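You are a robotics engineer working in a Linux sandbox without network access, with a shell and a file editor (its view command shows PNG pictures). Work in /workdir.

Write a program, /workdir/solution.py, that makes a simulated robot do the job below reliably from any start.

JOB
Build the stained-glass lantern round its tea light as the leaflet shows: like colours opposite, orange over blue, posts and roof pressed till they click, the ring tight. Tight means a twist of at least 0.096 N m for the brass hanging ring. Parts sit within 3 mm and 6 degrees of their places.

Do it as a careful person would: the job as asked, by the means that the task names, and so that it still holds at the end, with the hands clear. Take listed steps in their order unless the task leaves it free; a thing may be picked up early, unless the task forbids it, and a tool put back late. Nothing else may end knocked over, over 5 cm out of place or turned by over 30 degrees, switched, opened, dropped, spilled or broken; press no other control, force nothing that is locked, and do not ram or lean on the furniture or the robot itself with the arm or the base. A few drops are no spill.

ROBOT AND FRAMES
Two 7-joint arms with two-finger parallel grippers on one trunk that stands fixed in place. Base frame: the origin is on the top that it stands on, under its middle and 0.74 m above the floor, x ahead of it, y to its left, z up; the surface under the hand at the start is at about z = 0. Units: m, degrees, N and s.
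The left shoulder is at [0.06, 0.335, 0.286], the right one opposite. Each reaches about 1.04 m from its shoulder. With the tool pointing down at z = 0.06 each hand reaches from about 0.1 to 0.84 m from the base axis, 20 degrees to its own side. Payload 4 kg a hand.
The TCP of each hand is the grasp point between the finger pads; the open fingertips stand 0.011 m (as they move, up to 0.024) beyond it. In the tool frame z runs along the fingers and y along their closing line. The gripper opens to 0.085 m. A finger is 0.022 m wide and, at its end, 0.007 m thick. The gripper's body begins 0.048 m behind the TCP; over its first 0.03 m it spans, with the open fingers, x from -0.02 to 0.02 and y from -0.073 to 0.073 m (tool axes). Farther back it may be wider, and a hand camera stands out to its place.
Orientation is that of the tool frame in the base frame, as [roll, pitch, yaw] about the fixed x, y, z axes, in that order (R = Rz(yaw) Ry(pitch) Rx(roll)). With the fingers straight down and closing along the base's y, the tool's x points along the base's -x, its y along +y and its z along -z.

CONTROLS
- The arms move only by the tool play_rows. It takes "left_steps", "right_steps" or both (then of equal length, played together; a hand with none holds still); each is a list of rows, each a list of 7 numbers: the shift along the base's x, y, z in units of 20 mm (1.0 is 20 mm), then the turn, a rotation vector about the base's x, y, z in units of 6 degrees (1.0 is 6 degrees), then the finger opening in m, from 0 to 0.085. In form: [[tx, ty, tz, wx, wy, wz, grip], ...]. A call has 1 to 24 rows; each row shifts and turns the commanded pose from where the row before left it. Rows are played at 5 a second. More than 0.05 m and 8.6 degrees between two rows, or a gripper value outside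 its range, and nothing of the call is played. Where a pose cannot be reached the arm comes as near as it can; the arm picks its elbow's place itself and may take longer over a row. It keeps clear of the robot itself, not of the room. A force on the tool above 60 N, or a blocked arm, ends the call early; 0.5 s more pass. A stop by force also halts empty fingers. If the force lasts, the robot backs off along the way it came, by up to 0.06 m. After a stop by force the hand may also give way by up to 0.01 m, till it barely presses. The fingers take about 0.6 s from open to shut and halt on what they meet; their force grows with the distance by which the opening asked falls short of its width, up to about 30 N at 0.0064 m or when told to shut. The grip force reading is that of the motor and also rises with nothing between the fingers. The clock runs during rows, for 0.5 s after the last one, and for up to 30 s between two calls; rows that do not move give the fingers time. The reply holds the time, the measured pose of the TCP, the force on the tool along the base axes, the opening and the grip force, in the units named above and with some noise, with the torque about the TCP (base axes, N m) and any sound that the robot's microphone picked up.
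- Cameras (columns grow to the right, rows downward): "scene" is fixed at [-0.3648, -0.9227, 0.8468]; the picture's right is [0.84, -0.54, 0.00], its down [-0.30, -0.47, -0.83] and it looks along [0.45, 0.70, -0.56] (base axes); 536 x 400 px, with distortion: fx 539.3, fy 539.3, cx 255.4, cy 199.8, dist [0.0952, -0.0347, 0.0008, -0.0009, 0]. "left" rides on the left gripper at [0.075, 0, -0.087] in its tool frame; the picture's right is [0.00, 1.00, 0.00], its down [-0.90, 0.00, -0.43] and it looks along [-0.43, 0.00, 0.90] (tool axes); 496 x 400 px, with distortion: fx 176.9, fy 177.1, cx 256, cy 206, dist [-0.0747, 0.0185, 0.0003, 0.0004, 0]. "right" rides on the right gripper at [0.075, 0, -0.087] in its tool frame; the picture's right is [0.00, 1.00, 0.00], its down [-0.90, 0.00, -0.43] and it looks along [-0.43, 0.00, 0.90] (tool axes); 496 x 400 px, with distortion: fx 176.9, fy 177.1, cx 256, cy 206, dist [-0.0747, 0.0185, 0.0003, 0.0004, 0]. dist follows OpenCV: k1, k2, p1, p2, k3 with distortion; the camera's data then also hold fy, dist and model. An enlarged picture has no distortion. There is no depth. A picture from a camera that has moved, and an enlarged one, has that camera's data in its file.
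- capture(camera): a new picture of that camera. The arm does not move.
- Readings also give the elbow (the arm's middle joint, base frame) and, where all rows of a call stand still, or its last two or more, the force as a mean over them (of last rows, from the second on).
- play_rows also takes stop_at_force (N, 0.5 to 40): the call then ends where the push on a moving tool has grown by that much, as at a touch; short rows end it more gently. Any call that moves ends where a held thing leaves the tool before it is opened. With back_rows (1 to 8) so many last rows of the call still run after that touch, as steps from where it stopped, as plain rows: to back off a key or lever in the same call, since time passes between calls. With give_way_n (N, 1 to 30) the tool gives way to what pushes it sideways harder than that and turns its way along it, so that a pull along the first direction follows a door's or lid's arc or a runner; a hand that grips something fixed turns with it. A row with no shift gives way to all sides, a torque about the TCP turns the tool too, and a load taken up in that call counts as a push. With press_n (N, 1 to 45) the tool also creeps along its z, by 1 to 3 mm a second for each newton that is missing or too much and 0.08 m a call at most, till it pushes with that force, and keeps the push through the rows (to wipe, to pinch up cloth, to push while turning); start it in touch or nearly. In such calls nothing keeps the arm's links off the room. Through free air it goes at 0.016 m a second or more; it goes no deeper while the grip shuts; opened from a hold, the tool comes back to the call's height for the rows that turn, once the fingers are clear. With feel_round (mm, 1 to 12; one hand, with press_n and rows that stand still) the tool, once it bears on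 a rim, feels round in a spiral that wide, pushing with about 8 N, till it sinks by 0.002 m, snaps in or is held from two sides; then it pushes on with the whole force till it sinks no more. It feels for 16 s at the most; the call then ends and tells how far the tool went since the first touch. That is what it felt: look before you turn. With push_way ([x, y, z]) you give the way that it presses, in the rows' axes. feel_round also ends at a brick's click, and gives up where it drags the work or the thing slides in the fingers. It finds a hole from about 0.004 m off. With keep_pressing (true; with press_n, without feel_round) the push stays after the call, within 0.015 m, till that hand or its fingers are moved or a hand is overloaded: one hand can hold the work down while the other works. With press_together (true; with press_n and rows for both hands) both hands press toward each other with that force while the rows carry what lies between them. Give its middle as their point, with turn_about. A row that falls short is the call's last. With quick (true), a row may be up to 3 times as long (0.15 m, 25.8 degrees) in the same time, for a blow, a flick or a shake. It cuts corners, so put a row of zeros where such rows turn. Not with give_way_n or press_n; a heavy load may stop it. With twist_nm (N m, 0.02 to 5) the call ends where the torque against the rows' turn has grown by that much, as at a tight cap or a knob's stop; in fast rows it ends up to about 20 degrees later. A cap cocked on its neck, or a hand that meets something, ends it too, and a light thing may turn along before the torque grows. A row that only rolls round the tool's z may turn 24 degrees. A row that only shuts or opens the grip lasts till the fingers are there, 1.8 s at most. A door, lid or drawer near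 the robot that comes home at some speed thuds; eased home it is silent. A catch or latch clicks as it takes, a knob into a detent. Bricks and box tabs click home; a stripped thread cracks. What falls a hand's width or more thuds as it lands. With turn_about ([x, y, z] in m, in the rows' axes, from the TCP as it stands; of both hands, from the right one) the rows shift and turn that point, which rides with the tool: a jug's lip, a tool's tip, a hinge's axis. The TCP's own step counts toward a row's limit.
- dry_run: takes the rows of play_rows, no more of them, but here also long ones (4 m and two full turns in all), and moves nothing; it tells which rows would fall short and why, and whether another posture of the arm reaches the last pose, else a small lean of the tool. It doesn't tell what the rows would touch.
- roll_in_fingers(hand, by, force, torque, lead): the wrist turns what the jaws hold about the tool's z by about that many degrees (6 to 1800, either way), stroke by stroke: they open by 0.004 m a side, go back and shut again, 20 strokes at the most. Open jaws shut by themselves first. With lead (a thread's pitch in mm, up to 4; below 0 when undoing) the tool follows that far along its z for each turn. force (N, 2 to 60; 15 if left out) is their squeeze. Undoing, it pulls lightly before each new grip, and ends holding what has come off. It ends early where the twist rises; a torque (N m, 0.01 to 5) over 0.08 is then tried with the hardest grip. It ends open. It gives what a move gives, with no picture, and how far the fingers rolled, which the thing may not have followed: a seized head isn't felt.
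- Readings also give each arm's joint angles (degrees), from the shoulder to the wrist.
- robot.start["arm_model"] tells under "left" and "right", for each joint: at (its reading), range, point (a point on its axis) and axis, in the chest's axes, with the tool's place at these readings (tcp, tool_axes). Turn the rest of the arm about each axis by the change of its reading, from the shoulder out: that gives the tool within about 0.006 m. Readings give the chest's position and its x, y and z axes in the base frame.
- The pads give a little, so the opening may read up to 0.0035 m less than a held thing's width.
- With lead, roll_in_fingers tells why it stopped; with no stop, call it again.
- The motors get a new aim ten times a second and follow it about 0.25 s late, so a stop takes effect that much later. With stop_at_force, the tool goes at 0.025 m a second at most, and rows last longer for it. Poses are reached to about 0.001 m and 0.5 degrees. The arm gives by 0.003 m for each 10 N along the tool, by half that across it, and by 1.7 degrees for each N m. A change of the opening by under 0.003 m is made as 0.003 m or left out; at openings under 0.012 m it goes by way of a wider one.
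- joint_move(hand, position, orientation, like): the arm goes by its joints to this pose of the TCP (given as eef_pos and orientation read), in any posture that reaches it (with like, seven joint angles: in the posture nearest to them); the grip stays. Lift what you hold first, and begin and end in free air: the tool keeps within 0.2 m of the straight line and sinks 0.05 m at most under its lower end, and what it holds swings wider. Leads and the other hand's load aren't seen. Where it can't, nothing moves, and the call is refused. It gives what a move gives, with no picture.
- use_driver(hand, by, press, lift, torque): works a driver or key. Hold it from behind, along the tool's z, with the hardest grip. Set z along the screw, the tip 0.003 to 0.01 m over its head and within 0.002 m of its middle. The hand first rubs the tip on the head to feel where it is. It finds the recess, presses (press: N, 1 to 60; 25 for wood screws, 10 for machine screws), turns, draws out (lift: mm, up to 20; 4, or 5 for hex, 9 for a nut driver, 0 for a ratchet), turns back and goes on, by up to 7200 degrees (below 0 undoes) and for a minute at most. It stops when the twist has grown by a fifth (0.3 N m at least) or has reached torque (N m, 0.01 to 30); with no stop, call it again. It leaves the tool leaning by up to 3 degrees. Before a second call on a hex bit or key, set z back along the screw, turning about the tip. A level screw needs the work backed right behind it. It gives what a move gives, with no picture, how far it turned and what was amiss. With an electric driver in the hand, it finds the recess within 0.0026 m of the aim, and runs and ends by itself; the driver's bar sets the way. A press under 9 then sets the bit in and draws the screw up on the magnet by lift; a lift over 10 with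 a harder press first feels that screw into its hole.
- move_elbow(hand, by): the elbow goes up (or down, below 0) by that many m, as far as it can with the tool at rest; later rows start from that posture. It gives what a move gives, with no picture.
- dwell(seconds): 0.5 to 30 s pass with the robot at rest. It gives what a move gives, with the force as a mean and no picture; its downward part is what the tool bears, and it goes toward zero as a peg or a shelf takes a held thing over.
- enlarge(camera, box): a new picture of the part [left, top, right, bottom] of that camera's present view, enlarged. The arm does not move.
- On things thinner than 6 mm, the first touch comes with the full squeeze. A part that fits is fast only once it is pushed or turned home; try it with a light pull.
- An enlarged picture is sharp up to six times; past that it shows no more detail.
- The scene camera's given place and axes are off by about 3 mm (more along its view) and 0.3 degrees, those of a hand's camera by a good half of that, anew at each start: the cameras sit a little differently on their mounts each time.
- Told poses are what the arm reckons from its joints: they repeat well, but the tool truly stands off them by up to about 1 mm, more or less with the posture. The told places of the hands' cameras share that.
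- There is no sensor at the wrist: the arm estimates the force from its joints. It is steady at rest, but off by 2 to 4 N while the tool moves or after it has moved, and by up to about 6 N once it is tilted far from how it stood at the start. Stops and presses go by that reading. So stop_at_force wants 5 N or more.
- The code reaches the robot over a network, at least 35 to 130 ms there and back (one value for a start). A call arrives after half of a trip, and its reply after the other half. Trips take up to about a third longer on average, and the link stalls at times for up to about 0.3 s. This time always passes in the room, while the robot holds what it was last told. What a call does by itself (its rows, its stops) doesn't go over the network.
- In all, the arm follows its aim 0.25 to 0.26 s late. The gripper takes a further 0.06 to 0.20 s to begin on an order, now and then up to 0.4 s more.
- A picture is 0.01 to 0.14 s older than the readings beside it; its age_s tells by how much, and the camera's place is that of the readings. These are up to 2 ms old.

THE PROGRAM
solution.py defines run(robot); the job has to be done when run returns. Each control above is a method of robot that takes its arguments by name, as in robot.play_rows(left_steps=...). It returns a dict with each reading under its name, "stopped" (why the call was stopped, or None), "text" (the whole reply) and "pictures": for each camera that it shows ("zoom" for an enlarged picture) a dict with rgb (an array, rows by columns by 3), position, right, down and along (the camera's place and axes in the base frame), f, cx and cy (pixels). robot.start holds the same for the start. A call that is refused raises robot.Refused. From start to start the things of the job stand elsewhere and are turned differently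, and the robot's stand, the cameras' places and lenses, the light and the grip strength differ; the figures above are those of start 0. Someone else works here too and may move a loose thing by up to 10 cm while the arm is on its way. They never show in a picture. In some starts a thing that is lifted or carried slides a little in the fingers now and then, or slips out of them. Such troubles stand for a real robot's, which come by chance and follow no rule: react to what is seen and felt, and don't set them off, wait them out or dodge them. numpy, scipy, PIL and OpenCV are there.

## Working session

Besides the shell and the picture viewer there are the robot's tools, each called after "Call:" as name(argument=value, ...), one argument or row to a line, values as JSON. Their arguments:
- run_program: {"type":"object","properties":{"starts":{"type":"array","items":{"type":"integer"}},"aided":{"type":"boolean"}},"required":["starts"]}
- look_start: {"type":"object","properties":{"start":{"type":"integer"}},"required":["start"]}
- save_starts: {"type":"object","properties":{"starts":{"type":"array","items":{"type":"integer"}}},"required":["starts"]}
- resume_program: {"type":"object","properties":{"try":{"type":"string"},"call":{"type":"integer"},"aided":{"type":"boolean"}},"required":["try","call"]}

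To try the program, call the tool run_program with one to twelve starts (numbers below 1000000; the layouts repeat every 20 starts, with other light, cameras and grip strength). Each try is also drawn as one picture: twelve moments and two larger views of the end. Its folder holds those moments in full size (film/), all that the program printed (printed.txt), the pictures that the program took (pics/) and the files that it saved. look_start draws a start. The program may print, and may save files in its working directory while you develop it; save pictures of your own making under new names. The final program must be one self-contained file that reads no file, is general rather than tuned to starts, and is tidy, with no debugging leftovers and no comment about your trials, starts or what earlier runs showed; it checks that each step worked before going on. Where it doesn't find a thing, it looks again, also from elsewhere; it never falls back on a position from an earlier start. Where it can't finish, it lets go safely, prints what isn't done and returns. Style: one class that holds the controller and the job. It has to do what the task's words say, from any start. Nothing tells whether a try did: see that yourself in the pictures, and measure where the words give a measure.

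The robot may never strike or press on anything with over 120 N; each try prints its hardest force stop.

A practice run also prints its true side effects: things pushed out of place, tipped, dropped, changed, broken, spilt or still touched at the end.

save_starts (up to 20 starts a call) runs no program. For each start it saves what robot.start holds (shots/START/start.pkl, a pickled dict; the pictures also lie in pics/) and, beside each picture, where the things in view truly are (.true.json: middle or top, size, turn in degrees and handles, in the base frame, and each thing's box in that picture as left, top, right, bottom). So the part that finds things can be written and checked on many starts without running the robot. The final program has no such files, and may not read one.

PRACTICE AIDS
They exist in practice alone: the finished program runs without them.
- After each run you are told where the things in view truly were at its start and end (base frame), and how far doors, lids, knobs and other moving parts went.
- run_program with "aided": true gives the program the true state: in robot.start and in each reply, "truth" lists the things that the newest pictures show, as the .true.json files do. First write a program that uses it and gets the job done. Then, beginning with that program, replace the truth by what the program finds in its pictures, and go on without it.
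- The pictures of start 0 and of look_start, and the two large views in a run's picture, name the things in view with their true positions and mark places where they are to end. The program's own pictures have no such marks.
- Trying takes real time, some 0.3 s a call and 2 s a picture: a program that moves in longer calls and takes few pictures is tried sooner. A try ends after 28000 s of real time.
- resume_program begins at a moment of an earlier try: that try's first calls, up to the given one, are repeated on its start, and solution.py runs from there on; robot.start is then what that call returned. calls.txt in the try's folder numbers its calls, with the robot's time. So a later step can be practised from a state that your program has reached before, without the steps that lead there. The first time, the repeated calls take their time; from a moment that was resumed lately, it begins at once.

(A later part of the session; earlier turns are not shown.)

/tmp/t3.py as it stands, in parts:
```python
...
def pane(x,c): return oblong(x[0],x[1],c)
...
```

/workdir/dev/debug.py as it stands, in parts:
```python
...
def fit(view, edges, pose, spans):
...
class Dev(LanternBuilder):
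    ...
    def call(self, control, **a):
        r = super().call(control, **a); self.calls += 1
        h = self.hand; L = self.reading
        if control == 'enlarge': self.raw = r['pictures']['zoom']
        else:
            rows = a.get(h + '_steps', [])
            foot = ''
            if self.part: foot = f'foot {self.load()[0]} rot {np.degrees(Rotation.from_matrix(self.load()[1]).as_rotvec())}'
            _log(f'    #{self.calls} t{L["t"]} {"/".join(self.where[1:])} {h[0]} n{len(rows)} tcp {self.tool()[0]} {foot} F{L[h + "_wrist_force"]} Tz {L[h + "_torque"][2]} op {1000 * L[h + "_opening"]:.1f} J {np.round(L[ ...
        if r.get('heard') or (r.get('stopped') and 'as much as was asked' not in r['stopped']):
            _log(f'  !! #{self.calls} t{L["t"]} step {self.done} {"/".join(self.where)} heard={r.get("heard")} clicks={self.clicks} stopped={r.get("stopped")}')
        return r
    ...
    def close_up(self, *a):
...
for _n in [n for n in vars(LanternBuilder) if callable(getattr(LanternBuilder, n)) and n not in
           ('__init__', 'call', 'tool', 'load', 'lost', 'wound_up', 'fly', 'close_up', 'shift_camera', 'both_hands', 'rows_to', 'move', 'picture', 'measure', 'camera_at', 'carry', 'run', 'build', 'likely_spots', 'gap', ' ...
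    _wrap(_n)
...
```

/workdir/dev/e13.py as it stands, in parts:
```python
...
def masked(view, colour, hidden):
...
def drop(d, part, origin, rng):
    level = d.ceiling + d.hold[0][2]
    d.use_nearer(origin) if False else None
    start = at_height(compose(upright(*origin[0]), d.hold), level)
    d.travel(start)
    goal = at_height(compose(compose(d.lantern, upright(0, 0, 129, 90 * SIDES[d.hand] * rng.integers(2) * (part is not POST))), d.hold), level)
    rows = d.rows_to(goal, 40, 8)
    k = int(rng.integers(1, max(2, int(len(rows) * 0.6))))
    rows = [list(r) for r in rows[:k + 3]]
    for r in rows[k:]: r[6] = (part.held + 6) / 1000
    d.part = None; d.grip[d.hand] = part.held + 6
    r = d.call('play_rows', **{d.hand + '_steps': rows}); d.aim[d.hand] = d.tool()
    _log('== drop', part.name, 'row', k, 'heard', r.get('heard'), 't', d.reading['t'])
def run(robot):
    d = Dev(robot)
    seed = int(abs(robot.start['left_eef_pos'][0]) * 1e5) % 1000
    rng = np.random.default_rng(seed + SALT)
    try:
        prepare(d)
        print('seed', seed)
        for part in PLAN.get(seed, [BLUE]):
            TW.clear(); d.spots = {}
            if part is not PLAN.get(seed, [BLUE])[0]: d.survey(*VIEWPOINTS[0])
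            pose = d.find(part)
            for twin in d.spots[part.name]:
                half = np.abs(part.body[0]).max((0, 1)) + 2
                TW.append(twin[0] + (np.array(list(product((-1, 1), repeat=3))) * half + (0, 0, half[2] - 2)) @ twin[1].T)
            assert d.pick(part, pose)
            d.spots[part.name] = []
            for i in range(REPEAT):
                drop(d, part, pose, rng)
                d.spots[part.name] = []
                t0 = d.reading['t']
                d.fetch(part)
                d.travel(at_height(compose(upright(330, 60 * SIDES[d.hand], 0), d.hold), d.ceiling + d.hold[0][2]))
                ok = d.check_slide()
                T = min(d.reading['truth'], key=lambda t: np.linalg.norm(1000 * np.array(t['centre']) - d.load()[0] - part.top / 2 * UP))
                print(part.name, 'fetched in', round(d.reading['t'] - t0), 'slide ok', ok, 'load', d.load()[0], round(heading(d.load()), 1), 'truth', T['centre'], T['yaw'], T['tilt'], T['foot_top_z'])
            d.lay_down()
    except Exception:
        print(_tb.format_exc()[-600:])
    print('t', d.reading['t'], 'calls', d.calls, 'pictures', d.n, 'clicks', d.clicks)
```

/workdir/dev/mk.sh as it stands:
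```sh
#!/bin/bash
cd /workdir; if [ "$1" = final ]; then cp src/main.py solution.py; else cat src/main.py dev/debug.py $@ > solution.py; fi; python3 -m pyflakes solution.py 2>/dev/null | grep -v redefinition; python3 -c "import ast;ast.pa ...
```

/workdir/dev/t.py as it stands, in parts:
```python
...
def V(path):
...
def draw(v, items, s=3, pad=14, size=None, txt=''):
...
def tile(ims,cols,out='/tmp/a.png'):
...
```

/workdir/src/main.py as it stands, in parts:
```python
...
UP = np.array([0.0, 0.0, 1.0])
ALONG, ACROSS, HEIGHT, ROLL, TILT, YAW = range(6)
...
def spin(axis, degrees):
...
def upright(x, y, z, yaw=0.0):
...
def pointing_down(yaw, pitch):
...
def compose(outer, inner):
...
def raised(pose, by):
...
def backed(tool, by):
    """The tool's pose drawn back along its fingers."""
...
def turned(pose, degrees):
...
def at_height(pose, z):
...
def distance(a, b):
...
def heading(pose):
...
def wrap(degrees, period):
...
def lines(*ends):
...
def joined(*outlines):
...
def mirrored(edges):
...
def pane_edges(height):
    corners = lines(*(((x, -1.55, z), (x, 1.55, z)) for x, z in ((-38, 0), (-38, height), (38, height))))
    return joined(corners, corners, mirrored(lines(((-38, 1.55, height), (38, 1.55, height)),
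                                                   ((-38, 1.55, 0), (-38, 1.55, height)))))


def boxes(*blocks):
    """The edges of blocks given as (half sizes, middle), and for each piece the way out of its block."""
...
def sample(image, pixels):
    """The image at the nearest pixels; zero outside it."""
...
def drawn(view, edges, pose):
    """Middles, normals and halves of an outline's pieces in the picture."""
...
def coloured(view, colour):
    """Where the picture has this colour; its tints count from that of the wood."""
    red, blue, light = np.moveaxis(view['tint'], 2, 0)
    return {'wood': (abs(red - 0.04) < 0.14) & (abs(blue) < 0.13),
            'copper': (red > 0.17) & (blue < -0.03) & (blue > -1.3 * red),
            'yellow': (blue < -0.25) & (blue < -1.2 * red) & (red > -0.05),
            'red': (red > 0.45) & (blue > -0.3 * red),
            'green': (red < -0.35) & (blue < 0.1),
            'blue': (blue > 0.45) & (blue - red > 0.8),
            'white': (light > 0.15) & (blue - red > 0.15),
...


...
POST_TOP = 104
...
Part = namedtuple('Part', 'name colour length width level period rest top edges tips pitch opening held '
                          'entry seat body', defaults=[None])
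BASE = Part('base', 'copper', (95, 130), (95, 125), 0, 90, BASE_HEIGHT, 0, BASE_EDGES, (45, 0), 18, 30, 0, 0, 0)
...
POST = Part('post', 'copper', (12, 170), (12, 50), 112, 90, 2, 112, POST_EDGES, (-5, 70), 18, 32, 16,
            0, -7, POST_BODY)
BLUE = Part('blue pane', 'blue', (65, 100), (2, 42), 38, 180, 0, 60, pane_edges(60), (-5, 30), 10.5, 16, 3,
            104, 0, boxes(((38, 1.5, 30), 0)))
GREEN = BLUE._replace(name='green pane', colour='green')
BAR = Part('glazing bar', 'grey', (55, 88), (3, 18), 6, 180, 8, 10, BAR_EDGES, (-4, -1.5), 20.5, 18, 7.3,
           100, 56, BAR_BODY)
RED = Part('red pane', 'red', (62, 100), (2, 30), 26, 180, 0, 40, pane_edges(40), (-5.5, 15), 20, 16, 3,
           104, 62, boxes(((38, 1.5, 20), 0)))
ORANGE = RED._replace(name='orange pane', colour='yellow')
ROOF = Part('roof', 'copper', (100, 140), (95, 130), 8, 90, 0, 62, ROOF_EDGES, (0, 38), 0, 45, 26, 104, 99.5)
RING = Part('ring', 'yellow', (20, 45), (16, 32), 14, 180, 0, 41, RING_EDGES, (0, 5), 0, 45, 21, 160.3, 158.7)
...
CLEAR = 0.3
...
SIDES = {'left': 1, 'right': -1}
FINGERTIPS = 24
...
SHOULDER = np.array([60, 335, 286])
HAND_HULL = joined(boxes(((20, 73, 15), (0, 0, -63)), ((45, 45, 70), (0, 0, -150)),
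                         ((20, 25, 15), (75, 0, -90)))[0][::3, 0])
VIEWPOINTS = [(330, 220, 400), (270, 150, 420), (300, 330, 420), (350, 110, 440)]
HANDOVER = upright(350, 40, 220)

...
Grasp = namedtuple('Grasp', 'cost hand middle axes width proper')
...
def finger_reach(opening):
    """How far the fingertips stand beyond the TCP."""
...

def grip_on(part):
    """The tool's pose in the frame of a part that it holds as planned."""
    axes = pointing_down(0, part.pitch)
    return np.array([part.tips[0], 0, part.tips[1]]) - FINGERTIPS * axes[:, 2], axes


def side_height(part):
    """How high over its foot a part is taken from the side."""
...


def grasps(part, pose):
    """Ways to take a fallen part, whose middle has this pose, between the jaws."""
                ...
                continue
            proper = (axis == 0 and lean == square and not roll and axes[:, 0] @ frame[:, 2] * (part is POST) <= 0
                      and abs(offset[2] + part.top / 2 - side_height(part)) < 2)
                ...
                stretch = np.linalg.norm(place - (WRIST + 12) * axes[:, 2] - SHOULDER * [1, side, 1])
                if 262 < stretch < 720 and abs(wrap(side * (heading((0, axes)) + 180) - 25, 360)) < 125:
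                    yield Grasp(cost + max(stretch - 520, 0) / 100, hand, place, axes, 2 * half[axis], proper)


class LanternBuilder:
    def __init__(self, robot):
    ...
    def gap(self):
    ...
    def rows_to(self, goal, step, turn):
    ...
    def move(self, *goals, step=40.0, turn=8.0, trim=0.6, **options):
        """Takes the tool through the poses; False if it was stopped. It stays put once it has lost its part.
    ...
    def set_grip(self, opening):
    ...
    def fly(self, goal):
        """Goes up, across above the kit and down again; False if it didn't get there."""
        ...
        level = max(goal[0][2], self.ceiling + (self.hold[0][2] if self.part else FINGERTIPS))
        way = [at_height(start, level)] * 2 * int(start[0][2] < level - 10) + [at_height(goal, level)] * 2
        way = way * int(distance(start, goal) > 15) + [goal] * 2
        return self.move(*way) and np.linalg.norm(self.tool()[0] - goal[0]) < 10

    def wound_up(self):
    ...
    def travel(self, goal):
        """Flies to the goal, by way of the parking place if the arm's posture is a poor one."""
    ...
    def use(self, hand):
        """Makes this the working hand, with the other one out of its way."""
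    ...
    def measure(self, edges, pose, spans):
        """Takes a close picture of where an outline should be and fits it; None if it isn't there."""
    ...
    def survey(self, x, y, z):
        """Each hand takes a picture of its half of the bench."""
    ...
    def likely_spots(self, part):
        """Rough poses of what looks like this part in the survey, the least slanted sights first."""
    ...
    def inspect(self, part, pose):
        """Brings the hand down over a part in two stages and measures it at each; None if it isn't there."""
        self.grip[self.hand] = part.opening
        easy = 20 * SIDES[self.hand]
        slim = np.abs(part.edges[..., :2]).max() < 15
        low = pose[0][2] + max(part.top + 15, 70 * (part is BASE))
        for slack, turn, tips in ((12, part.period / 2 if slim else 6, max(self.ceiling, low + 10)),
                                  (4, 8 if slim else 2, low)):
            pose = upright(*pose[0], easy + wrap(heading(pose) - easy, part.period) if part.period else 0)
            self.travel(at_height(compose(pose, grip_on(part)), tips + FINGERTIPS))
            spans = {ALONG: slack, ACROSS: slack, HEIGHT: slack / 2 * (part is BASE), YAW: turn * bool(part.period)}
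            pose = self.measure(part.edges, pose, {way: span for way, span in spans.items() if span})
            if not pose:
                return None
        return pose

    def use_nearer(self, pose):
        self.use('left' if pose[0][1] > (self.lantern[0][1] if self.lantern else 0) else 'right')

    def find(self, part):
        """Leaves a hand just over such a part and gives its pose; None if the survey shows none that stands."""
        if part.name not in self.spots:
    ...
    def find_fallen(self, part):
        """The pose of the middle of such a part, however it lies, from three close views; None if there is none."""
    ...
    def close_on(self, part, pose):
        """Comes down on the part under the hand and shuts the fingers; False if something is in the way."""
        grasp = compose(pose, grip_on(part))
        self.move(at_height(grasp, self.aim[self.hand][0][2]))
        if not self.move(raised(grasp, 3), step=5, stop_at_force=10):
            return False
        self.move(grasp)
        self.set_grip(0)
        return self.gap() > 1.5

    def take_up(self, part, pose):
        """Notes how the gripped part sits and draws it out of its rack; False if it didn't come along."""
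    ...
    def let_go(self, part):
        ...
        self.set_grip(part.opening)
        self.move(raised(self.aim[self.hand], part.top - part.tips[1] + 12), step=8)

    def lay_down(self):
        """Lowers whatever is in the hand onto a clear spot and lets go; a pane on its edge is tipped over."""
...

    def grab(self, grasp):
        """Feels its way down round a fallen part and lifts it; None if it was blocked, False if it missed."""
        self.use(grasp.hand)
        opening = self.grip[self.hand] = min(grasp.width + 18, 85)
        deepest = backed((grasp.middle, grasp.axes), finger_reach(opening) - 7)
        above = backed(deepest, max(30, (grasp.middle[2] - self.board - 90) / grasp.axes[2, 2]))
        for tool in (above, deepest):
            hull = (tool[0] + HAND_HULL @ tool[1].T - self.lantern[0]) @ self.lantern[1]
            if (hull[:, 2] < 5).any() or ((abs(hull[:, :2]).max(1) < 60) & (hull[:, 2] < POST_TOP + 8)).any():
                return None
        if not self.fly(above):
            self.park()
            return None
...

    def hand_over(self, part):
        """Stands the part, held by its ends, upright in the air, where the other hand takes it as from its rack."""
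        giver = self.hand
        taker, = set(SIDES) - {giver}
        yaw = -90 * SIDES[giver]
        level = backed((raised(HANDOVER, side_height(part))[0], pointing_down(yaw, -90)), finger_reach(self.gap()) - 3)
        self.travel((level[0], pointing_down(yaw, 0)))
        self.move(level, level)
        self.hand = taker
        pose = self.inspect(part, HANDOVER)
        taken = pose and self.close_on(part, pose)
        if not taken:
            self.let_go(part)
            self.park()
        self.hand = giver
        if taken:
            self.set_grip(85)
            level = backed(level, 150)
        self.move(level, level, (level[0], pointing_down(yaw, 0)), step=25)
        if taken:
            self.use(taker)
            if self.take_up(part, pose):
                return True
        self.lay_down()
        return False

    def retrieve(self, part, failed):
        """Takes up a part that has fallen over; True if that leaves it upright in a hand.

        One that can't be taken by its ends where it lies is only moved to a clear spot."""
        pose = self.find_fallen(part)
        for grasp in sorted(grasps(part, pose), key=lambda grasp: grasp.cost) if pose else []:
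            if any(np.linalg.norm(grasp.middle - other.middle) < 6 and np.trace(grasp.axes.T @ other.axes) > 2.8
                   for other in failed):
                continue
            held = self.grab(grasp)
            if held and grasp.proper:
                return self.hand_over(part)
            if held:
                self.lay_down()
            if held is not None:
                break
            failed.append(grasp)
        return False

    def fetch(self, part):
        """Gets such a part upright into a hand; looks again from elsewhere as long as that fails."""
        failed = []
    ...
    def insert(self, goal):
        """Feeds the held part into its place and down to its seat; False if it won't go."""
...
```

View /workdir/runs/019_start0/film.png

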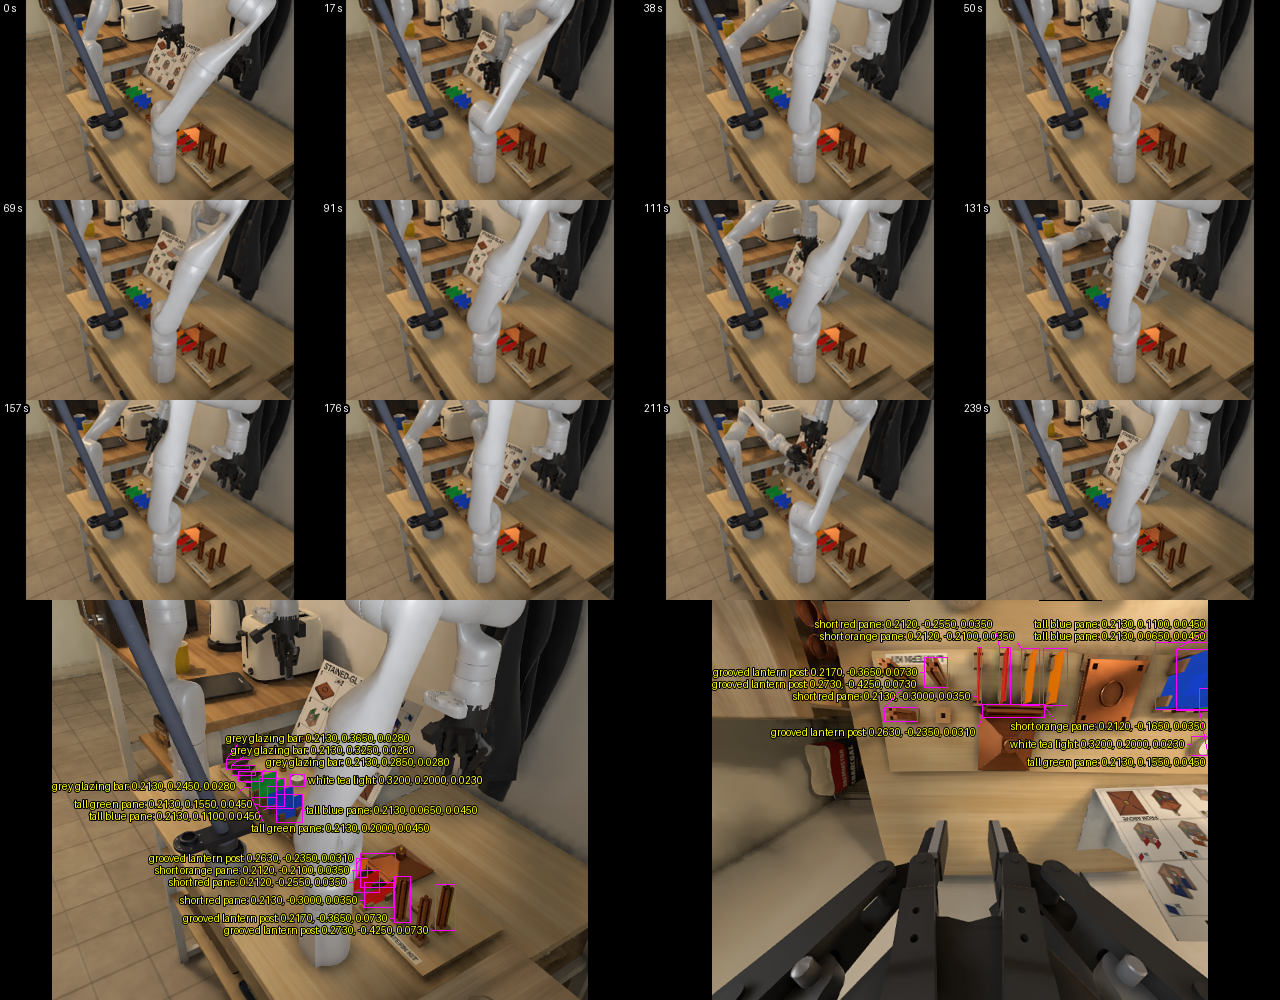

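```bash
cd /workdir && grep -E '  M p0(09|1[0-9]|2[0-2])|^==|!!' runs/019_start4/log.txt | head -24 | cut -c1-200; cat > /tmp/v.py <<'EOF'
import sys; sys.path.insert(0,'/workdir/dev')
from t import *
ims=[]
for g in sorted(glob.glob('runs/019_start4/p*survey.png'))[:4]:
    v=V(g[:-4])
    if v['hand']!='right': continue
    im=v['rgb'][:,:,::-1].copy(); ims.append(im)
    o=np.zeros_like(im); o[masked(v,'red',None)>0]=(0,0,255); o[masked(v,'yellow',None)>0]=(0,255,255); ims.append(o)
    print(g, v['wood'])
tile(ims,2)
EOF
python3 /tmp/v.py
```

```text
  M p009_00_inspect q=0.76 at [229.99 -50.24  28.18] yaw -0.1 change [ 0.68 -0.64 -0.42  0.    0.   -0.05]
  M p010_00_inspect q=0.72 at [229.94 -50.17  28.39] yaw -0.2 change [-0.05  0.07  0.21  0.    0.   -0.09]
  M p011_00_inspect q=0.21 at [ 210.98 -256.02   14.9 ] yaw -4.0 change [ 1.94 -2.37  0.    0.    0.   -4.03]
  !! #37 step 0 inspect -> None
  M p012_00_inspect q=0.33 at [ 211.14 -299.5    14.9 ] yaw 0.1 change [ 2.66 -1.56  0.    0.    0.    1.15]
  M p013_00_inspect q=0.52 at [ 211.63 -299.66   14.9 ] yaw -0.0 change [ 0.49 -0.16  0.    0.    0.   -0.09]
  M p014_00_check_hold q=0.50 at [ 212.1  -300.45   14.9 ] yaw -0.0 change [ 0.48 -0.15  0.    0.    0.    0.  ]
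  !! #49 t69.2 step 0  heard=thud clicks=0 stopped=None
== drop red pane row 2 heard thud t 69.2
  M p017_00_inspect q=0.59 at [ 212.44 -254.47   14.9 ] yaw -0.0 change [ 2.24 -0.07  0.    0.    0.   -1.48]
  M p018_00_inspect q=0.43 at [ 212.57 -254.84   14.9 ] yaw 0.0 change [ 0.12 -0.37  0.    0.    0.    0.08]
  M p019_00_check_hold q=0.43 at [ 212.58 -255.32   14.9 ] yaw -0.0 change [ 0.02 -0.08  0.    0.    0.    0.  ]
  M p020_00_check_slide q=0.43 at [329.75 -60.3  157.19] yaw -0.1 change [0.   0.04 0.   0.   0.   0.  ]
  M p020_00_check_slide q=0.43 at [329.73 -60.3  157.51] yaw -0.1 change [-0.    0.02 11.31  0.    0.    0.  ]
  !! #69 t98.2 step 0  heard=thud clicks=0 stopped=None
== drop red pane row 1 heard thud t 98.2
  !! #95 step 0 retrieve -> False
  !! #102 step 0 inspect -> None
  !! #119 t203.2 step 0 fetch/retrieve/hand_over heard=thud clicks=0 stopped=stopped in row 8 (left hand): the held thing left the tool; the commanded pose is now the measured one
  !! #121 step 0 inspect -> None
  !! #134 step 0 hand_over -> False
  !! #134 step 0 retrieve -> False
  !! #159 step 0 retrieve -> False
runs/019_start4/p003_00_survey.png [ 0.25 -0.39  4.65]
runs/019_start4/p015_00_survey.png [ 0.25 -0.39  4.65]
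```

View /tmp/a.png

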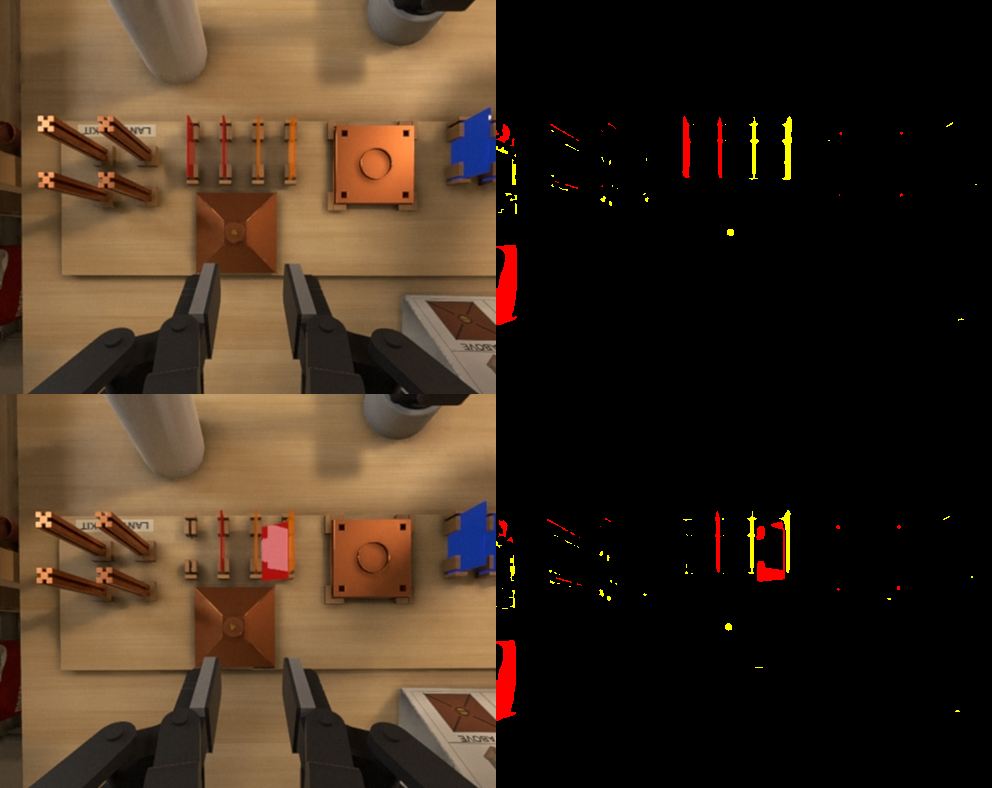

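```bash
cd /workdir && cat > /tmp/v.py <<'EOF'
import sys; sys.path.insert(0,'/workdir/dev')
from t import *
ims=[]
for n in ('011','012','013','017','018','020'):
    v=V(glob.glob(f'runs/019_start4/p{n}*.png')[0][:-4])
    ims.append(draw(v,[(v['edges'],v['found'])],size=(330,420),pad=40,txt=f"{n} {v['q']:.2f}"))
tile(ims,3)
EOF
python3 /tmp/v.py; grep -E "  M .*_1[3-6]_" runs/017_start4/log.txt | cut -c1-60 | head -30
```

```text
  M p090_13_inspect q=0.68 at [ 212.45 -209.25   14.8 ] yaw 
  M p091_13_inspect q=0.72 at [ 212.43 -209.78   14.8 ] yaw 
  M p092_13_check_hold q=0.69 at [ 212.52 -210.22   14.8 ] y
  M p093_13_sight q=0.61 at [230.34 -49.03  28.8 ] yaw -0.2 
  M p094_13_check_slide q=0.64 at [272.56 -49.04 153.59] yaw
  M p094_13_check_slide q=0.66 at [272.55 -49.05 153.88] yaw
  M p095_13_in_place q=0.62 at [271.89 -50.72  90.8 ] yaw -9
  M p096_14_inspect q=0.60 at [ 212.16 -164.58   14.8 ] yaw 
  M p097_14_inspect q=0.70 at [ 212.45 -164.62   14.8 ] yaw 
  M p098_14_check_hold q=0.72 at [ 212.91 -164.53   14.8 ] y
  M p099_14_sight q=0.61 at [230.03 -49.19  28.8 ] yaw -0.2 
  M p100_14_check_slide q=0.63 at [188.08 -49.11 155.  ] yaw
  M p100_14_check_slide q=0.60 at [188.06 -49.11 155.52] yaw
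  M p101_14_in_place q=0.69 at [188.65 -50.37  90.8 ] yaw -9
  M p102_15_inspect q=0.66 at [ 212.1  -254.51   14.8 ] yaw 
  M p103_15_inspect q=0.71 at [ 212.42 -254.74   14.8 ] yaw 
  M p104_15_check_hold q=0.72 at [ 212.38 -254.78   14.8 ] y
  M p105_15_sight q=0.61 at [229.32 -49.36  28.8 ] yaw -0.2 
  M p106_15_check_slide q=0.68 at [228.38 -91.21 155.4 ] yaw
  M p106_15_check_slide q=0.69 at [228.38 -91.22 155.57] yaw
  M p107_15_in_place q=0.64 at [229.87 -91.35  90.8 ] yaw -0
  M p108_16_inspect q=0.68 at [ 212.14 -299.6    14.8 ] yaw 
  M p109_16_inspect q=0.71 at [ 212.45 -299.71   14.8 ] yaw 
  M p110_16_check_hold q=0.73 at [ 212.58 -299.96   14.8 ] y
  M p111_16_sight q=0.60 at [229.24 -49.11  28.8 ] yaw -0.2 
  M p112_16_check_slide q=0.66 at [230.08  -7.19 155.2 ] yaw
  M p112_16_check_slide q=0.67 at [230.08  -7.19 155.42] yaw
  M p113_16_in_place q=0.54 at [229.21  -6.92  90.8 ] yaw -0
```

View /tmp/a.png

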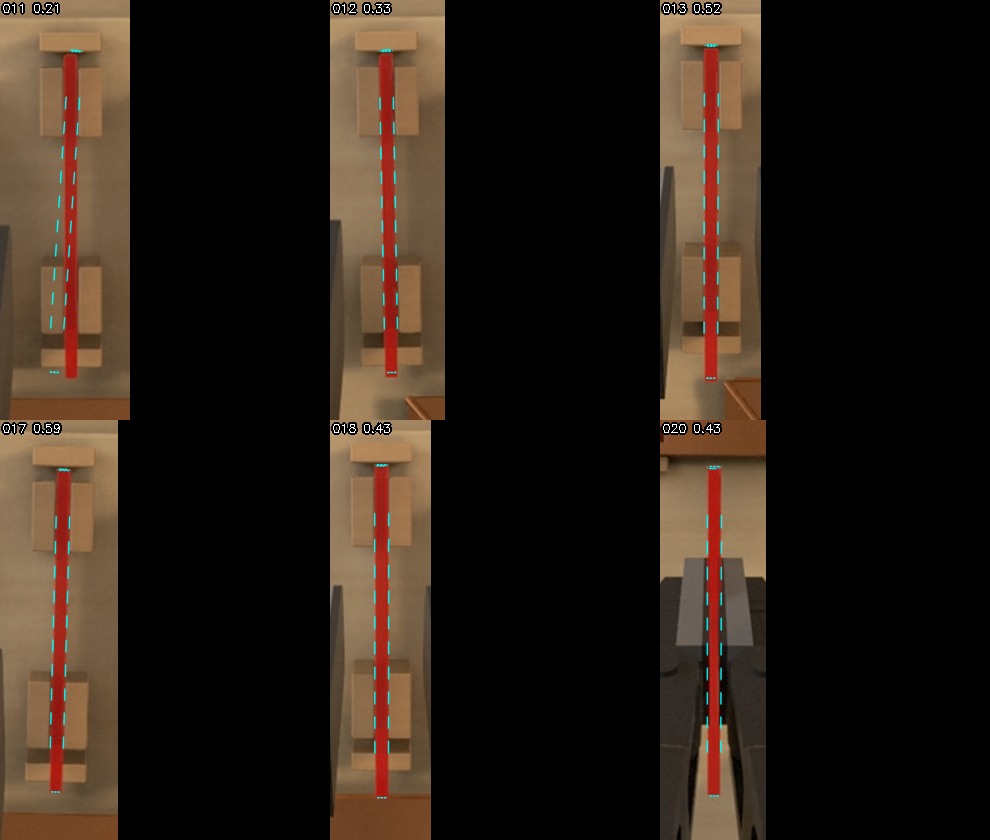

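```bash
cd /workdir && cat > /tmp/v.py <<'EOF'
import sys; sys.path.insert(0,'/workdir/dev')
from t import *
def top(h):
    ends=lines(*(((x,-1.55,h),(x,1.55,h)) for x in (-38,38)))
    return joined(ends,ends,mirrored(lines(((-38,1.55,h),(38,1.55,h)))))
ims=[]
for g in sorted(glob.glob('runs/019_start[14]/p*.png')):
    v=V(g[:-4])
    if 'fits' not in v: continue
    for e,P,sp,F,q in v['fits']:
        if e.shape!=RED.edges.shape: continue
        h=e[...,2].max()
        F2,q2=fit(v,top(h),P,sp)
        print(g[5:],h,f'{q:.2f} {q2:.2f}',F[0],F2[0],f'{heading(F):.1f} {heading(F2):.1f}')
    if 'start1' in g and e.shape==RED.edges.shape: ims.append(draw(v,[(e,F)],size=(250,420),pad=40,txt=g[-20:]))
tile(ims,4)
EOF
python3 /tmp/v.py
```

```text
019_start1/p011_00_inspect.png 60.0 0.59 0.69 [212.51 108.78  14.5 ] [212.45 108.79  14.5 ] 0.1 0.0
019_start1/p012_00_inspect.png 60.0 0.58 0.76 [212.78 109.44  14.5 ] [212.05 109.45  14.5 ] -0.0 -0.0
019_start1/p013_00_check_hold.png 60.0 0.52 0.65 [215.09 109.67  14.5 ] [212.53 109.66  14.5 ] 0.1 0.1
019_start4/p011_00_inspect.png 40.0 0.21 0.74 [ 210.98 -256.02   14.9 ] [ 212.35 -254.65   14.9 ] -4.0 -0.1
019_start4/p012_00_inspect.png 40.0 0.33 0.72 [ 211.14 -299.5    14.9 ] [ 212.3  -299.52   14.9 ] 0.1 -0.0
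019_start4/p013_00_inspect.png 40.0 0.52 0.82 [ 211.63 -299.66   14.9 ] [ 212.46 -299.67   14.9 ] -0.0 -0.0
019_start4/p014_00_check_hold.png 40.0 0.50 0.73 [ 212.1  -300.45   14.9 ] [ 212.39 -300.43   14.9 ] -0.0 -0.0
019_start4/p017_00_inspect.png 40.0 0.59 0.79 [ 212.44 -254.47   14.9 ] [ 212.4  -254.46   14.9 ] -0.0 -0.1
019_start4/p018_00_inspect.png 40.0 0.43 0.84 [ 212.57 -254.84   14.9 ] [ 212.6  -254.84   14.9 ] 0.0 0.0
019_start4/p019_00_check_hold.png 40.0 0.43 0.76 [ 212.58 -255.32   14.9 ] [ 212.62 -255.32   14.9 ] -0.0 -0.0
019_start4/p020_00_check_slide.png 40.0 0.43 0.78 [329.75 -60.3  157.19] [329.75 -60.29 157.19] -0.1 -0.1
019_start4/p020_00_check_slide.png 40.0 0.43 0.78 [329.73 -60.3  157.51] [329.73 -60.3  157.5 ] -0.1 -0.1
019_start4/p028_00_inspect.png 40.0 0.25 0.67 [ 212.27 -164.36   14.9 ] [ 212.19 -162.54   14.9 ] 0.0 0.1
019_start4/p032_00_inspect.png 40.0 0.00 0.41 [360.01  35.32 220.  ] [360.65  29.76 220.  ] 3.4 -4.6
019_start4/p043_00_inspect.png 40.0 0.33 0.75 [350.55  39.06 220.  ] [350.35  40.2  220.  ] 4.6 0.8
019_start4/p044_00_inspect.png 40.0 0.61 0.77 [350.21  40.29 220.  ] [350.14  40.27 220.  ] 0.7 0.8
019_start4/p045_00_check_hold.png 40.0 0.22 0.59 [346.1  40.1 220. ] [350.46  40.14 220.  ] 0.8 0.8
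019_start4/p046_00_check_slide.png 40.0 0.36 0.70 [330.25  60.62 157.9 ] [330.25  60.61 157.9 ] -0.3 -0.3
019_start4/p046_00_check_slide.png 40.0 0.34 0.69 [330.27  60.61 158.34] [330.27  60.6  158.28] -0.3 -0.3
```

View /tmp/a.png

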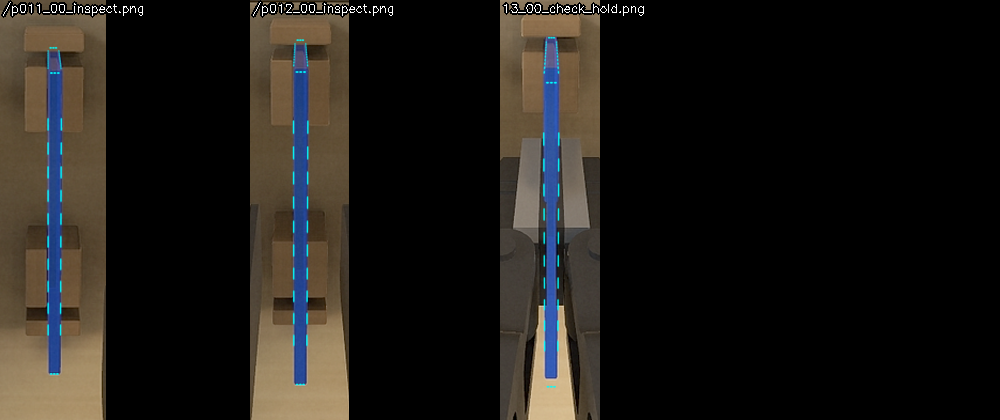

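```bash
cd /workdir && cp src/main.py src/main_v3.py && python3 - <<'EOF'
s=open('src/main.py').read()
def rep(a,b,n=1):
    global s
    assert s.count(a)==n,(a,s.count(a))
    s=s.replace(a,b)
rep('''    corners = lines(*(((x, -1.55, z), (x, 1.55, z)) for x, z in ((-38, 0), (-38, height), (38, height))))
    return joined(corners, corners, mirrored(lines(((-38, 1.55, height), (38, 1.55, height)),
                                                   ((-38, 1.55, 0), (-38, 1.55, height)))))
''','''    """The top of a pane, with its short ends counted twice."""
    ends = lines(*(((x, -1.55, height), (x, 1.55, height)) for x in (-38, 38)))
    return joined(ends, ends, mirrored(lines(((-38, 1.55, height), (38, 1.55, height)))))
''')
rep("'red': (red > 0.45) & (blue > -0.3 * red),","'red': (red > 0.05) & (red + 0.7 * np.maximum(blue, 0) > 0.42) & (blue > -0.3 * red),")
rep('''ROOF = Part(''','''PANES = BLUE, GREEN, RED, ORANGE
ROOF = Part(''')
rep('''HAND_HULL = joined(boxes(((20, 73, 15), (0, 0, -63)), ((45, 45, 70), (0, 0, -150)),
                         ((20, 25, 15), (75, 0, -90)))[0][::3, 0])''','''HAND_HULL = boxes(((20, 73, 15), (0, 0, -63)), ((45, 45, 70), (0, 0, -150)), ((20, 25, 15), (75, 0, -90)))[0][:, 0]''')
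rep("HANDOVER = upright(350, 40, 220)","HANDOVER = np.array([330.0, 0, 220])")
rep('''def grip_on(part):
    """The tool's pose in the frame of a part that it holds as planned."""
    axes = pointing_down(0, part.pitch)
    return np.array([part.tips[0], 0, part.tips[1]]) - FINGERTIPS * axes[:, 2], axes
''','''def wrist_turn(hand, axes):
    """How far a hand with these axes is turned anticlockwise from the middle of its wrist's range."""
    return wrap(heading((0, axes)) + 180 - 100 * SIDES[hand], 360)


def grip_on(part, rise=0):
    """The tool's pose in the frame of a part that it holds as planned, or so far over that."""
    axes = pointing_down(0, part.pitch)
    return np.array([part.tips[0], 0, part.tips[1] + rise]) - FINGERTIPS * axes[:, 2], axes


def wrong_glass(view, part, pose):
    """Whether the pane with this pose is of another colour than the one wanted."""
    pixels = drawn(view, part.edges * [0.9, 0, 1], pose)[0]
    shares = {pane.colour: sample(coloured(view, pane.colour)[..., None], pixels).mean() for pane in PANES}
    return part in PANES and shares[part.colour] < max(shares.values())
''')
rep("axes[:, 0] @ frame[:, 2] * (part is POST) <= 0","axes[:, 0] @ frame[:, 2] * (part is POST) >= 0")
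rep('''                if 262 < stretch < 720 and abs(wrap(side * (heading((0, axes)) + 180) - 25, 360)) < 125:
                    yield Grasp(cost + max(stretch - 520, 0) / 100, hand, place, axes, 2 * half[axis], proper)''',
'''                turn = abs(wrist_turn(hand, axes))
                if 262 < stretch < 680 and turn < 145:
                    yield Grasp(cost + max(stretch - 520, 0) / 100 + turn / 400, hand, place, axes,
                                2 * half[axis], proper)''')
rep('''        way = [at_height(start, level)] * 2 * int(start[0][2] < level - 10) + [at_height(goal, level)] * 2
        way = way * int(distance(start, goal) > 15) + [goal] * 2
        return self.move(*way) and np.linalg.norm(self.tool()[0] - goal[0]) < 10
''','''        turn = wrist_turn(self.hand, goal[1]) - wrist_turn(self.hand, start[1])
        way = [at_height(start, level)] * 2 * int(start[0][2] < level - 10)
        way += [turned(at_height(start, level), turn / 2)] * int(abs(turn) > 150) + [at_height(goal, level)] * 2
        way = way * int(distance(start, goal) > 15) + [goal] * 2
        return self.move(*way) and np.linalg.norm(self.tool()[0] - goal[0]) < 10
''')
rep('''        self.grip[self.hand] = part.opening
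        easy = 20 * SIDES[self.hand]
        slim = np.abs(part.edges[..., :2]).max() < 15
        low = pose[0][2] + max(part.top + 15, 70 * (part is BASE))
        for slack, turn, tips in ((12, part.period / 2 if slim else 6, max(self.ceiling, low + 10)),
                                  (4, 8 if slim else 2, low)):
            pose = upright(*pose[0], easy + wrap(heading(pose) - easy, part.period) if part.period else 0)
            self.travel(at_height(compose(pose, grip_on(part)), tips + FINGERTIPS))
            spans = {ALONG: slack, ACROSS: slack, HEIGHT: slack / 2 * (part is BASE), YAW: turn * bool(part.period)}
            pose = self.measure(part.edges, pose, {way: span for way, span in spans.items() if span})
            if not pose:
                return None
        return pose
''','''        self.grip[self.hand] = part.opening
        easy = 20 * SIDES[self.hand]
        slim = np.abs(part.edges[..., :2]).max() < 15
        for slack, turn in ((12, part.period / 2 if slim else 6), (4, 8 if slim else 2)):
            yaw = easy + wrap(heading(pose) - easy, part.period) if part.period else 0
            pose = compose(pose, upright(0, 0, 0, yaw - heading(pose)))
            low = compose(pose, grip_on(part, headroom(part)))
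            if slack > 4:
                self.travel(compose(pose, grip_on(part, max(self.ceiling - pose[0][2] - part.tips[1],
                                                            headroom(part) + 10))))
            elif not self.move(low, low, step=5, stop_at_force=12):
                return None
            spans = {ALONG: slack, ACROSS: slack, HEIGHT: slack / 2 * (part is BASE), YAW: turn * bool(part.period)}
            view = self.close_up(part.edges, pose, slack + 6)
            pose, clarity = fit(view, part.edges, pose, {way: span for way, span in spans.items() if span})
            if clarity < CLEAR or wrong_glass(view, part, pose):
                return None
        return pose
''')
rep('''def side_height(part):''','''def headroom(part):
    """How far over its grip the hand stands while it has a close look at a part."""
    return 70 if part is BASE else part.top - part.tips[1] + 15


def side_height(part):''')
rep('''        grasp = compose(pose, grip_on(part))
        self.move(at_height(grasp, self.aim[self.hand][0][2]))
        if not self.move(raised(grasp, 3), step=5, stop_at_force=10):
            return False
        self.move(grasp)
''','''        self.move(compose(pose, grip_on(part, headroom(part))))
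        if not self.move(compose(pose, grip_on(part, 3)), step=5, stop_at_force=10):
            return False
        self.move(compose(pose, grip_on(part)))
''')
a=s.index("    def hand_over(self, part):"); b=s.index("    def retrieve(self")
s=s[:a]+'''    def hand_over(self, part):
        """Holds the part by its ends up to the other hand, which takes it as it would from its rack."""
        giver, side = self.hand, SIDES[self.hand]
        taker, = set(SIDES) - {giver}
        offered = HANDOVER, spin('x', 45 * side)
        sideways = side_height(part) * UP, pointing_down(90 * side, 90)
        self.travel(compose(offered, backed(sideways, finger_reach(self.gap()) - 4)))
        if self.gap() < 1.5:
            return False
        self.hand = taker
        pose = self.inspect(part, offered)
        taken = pose and self.close_on(part, pose)
        if not taken:
            self.set_grip(part.opening)
            self.move(compose(pose or offered, grip_on(part, headroom(part) + 10)))
            self.use(giver)
            self.lay_down()
            return False
        self.hand = giver
        self.set_grip(min(self.gap() + 14, 85))
        self.move(backed(self.aim[giver], 70), step=15)
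        self.use(taker)
        if self.take_up(part, pose):
            return True
        self.lay_down()
        return False

'''+s[b:]
rep('''        pose = self.find_fallen(part)
        for grasp in sorted(grasps(part, pose), key=lambda grasp: grasp.cost) if pose else []:
            if any(np.linalg.norm(grasp.middle - other.middle) < 6 and np.trace(grasp.axes.T @ other.axes) > 2.8
                   for other in failed):
                continue
            held = self.grab(grasp)
            if held and grasp.proper:
                return self.hand_over(part)
            if held:
                self.lay_down()
            if held is not None:
                break
            failed.append(grasp)
        return False
''','''        pose = self.find_fallen(part)
        tries = 4
        for grasp in sorted(grasps(part, pose), key=lambda grasp: grasp.cost) if pose else []:
            if not self.has_room(grasp) or any(alike(grasp, other) for other in failed):
                continue
            held = self.grab(grasp)
            if held and grasp.proper:
                return self.hand_over(part)
            if held:
                self.lay_down()
                break
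            failed.append(grasp)
            tries -= 1
            if held is not None or not tries:
                break
        return False
''')
rep('''    def grab(self, grasp):
        """Feels its way down round a fallen part and lifts it; None if it was blocked, False if it missed."""
        self.use(grasp.hand)
        opening = self.grip[self.hand] = min(grasp.width + 18, 85)
        deepest = backed((grasp.middle, grasp.axes), finger_reach(opening) - 7)
        above = backed(deepest, max(30, (grasp.middle[2] - self.board - 90) / grasp.axes[2, 2]))
        for tool in (above, deepest):
            hull = (tool[0] + HAND_HULL @ tool[1].T - self.lantern[0]) @ self.lantern[1]
            if (hull[:, 2] < 5).any() or ((abs(hull[:, :2]).max(1) < 60) & (hull[:, 2] < POST_TOP + 8)).any():
                return None
        if not self.fly(above):
''','''    def has_room(self, grasp):
        """Whether the hand's body stays off the bench and the lantern on its way to this grasp."""
        tools = [backed((grasp.middle, grasp.axes), by) for by in (8, 50, 100)]
        hull = (joined(*(place + HAND_HULL @ axes.T for place, axes in tools)) - self.lantern[0]) @ self.lantern[1]
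        return (hull[:, 2] > np.where(abs(hull[:, :2]).max(1) < 60, POST_TOP + 8, 5)).all()

    def grab(self, grasp):
        """Feels its way down round a fallen part and lifts it; None if it was blocked, False if it missed."""
        self.use(grasp.hand)
        opening = self.grip[self.hand] = min(grasp.width + 18, 85)
        deepest = backed((grasp.middle, grasp.axes), finger_reach(opening) - 7)
        above = backed(deepest, max(30, (grasp.middle[2] - self.ceiling) / grasp.axes[2, 2]))
        if not self.fly(above):
''')
rep('''class LanternBuilder:''','''def alike(grasp, other):
    """Whether two grasps put the fingers in nearly the same places."""
    return (np.linalg.norm(grasp.middle - other.middle) < 8
            and abs(np.diag(grasp.axes.T @ other.axes)).sum() > 2.8)


class LanternBuilder:''')
rep("self.move(raised(self.aim[self.hand], part.top - part.tips[1] + 12), step=8)","self.move(raised(self.aim[self.hand], headroom(part) - 3), step=8)")
open('src/main.py','w').write(s)
d=open('dev/debug.py').read()
d=d.replace("'blobs', 'use_nearer')","'blobs', 'use_nearer', 'has_room')")
d=d.replace("""J {np.round(L[h + "_joint angles"]).astype(int)}')""","""J {np.round(L[h + "_joint angles"]).astype(int)} Ez {1000 * L[h + "_elbow"][2]:.0f}')""")
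open('dev/debug.py','w').write(d)
e=open('dev/e13.py').read()
e=e.replace("            pose = d.find(part)\n            for twin in d.spots[part.name]:","            twins = d.likely_spots(part); pose = d.find(part)\n            for twin in [t for t in twins if distance(t, pose) > 20]:")
e=e.replace("    k = int(rng.integers(1, max(2, int(len(rows) * 0.6))))","    k = int(rng.integers(1, max(2, int(len(rows) * 0.6))))\n    rows = rows")
e=e.replace("    rows = d.rows_to(goal, 40, 8)","    goal = goal[0] + GOALSHIFT.get(part.name, 0), goal[1]\n    rows = d.rows_to(goal, 40, 8)")
open('dev/e13.py','w').write(e)
EOF
python3 -c "
import sys; sys.path.insert(0,'src'); import main; print(main.BLUE in main.PANES)
try: print(main.RING in main.PANES, main.RED in main.PANES, main.BASE in main.PANES)
except Exception as e: print('ERR',e)"
cat > /tmp/plan.py <<'EOF'
SALT = 0; REPEAT = 2
PLAN = {830: [POST], 310: [GREEN], 450: [BAR], 290: [ORANGE]}
GOALSHIFT = {'green pane': np.array([60, 170, 0]), 'glazing bar': np.array([150, 150, 0]), 'orange pane': np.array([150, 150, 0])}
EOF
dev/mk.sh dev/e13.py /tmp/plan.py
```

```text
True
False True False
```

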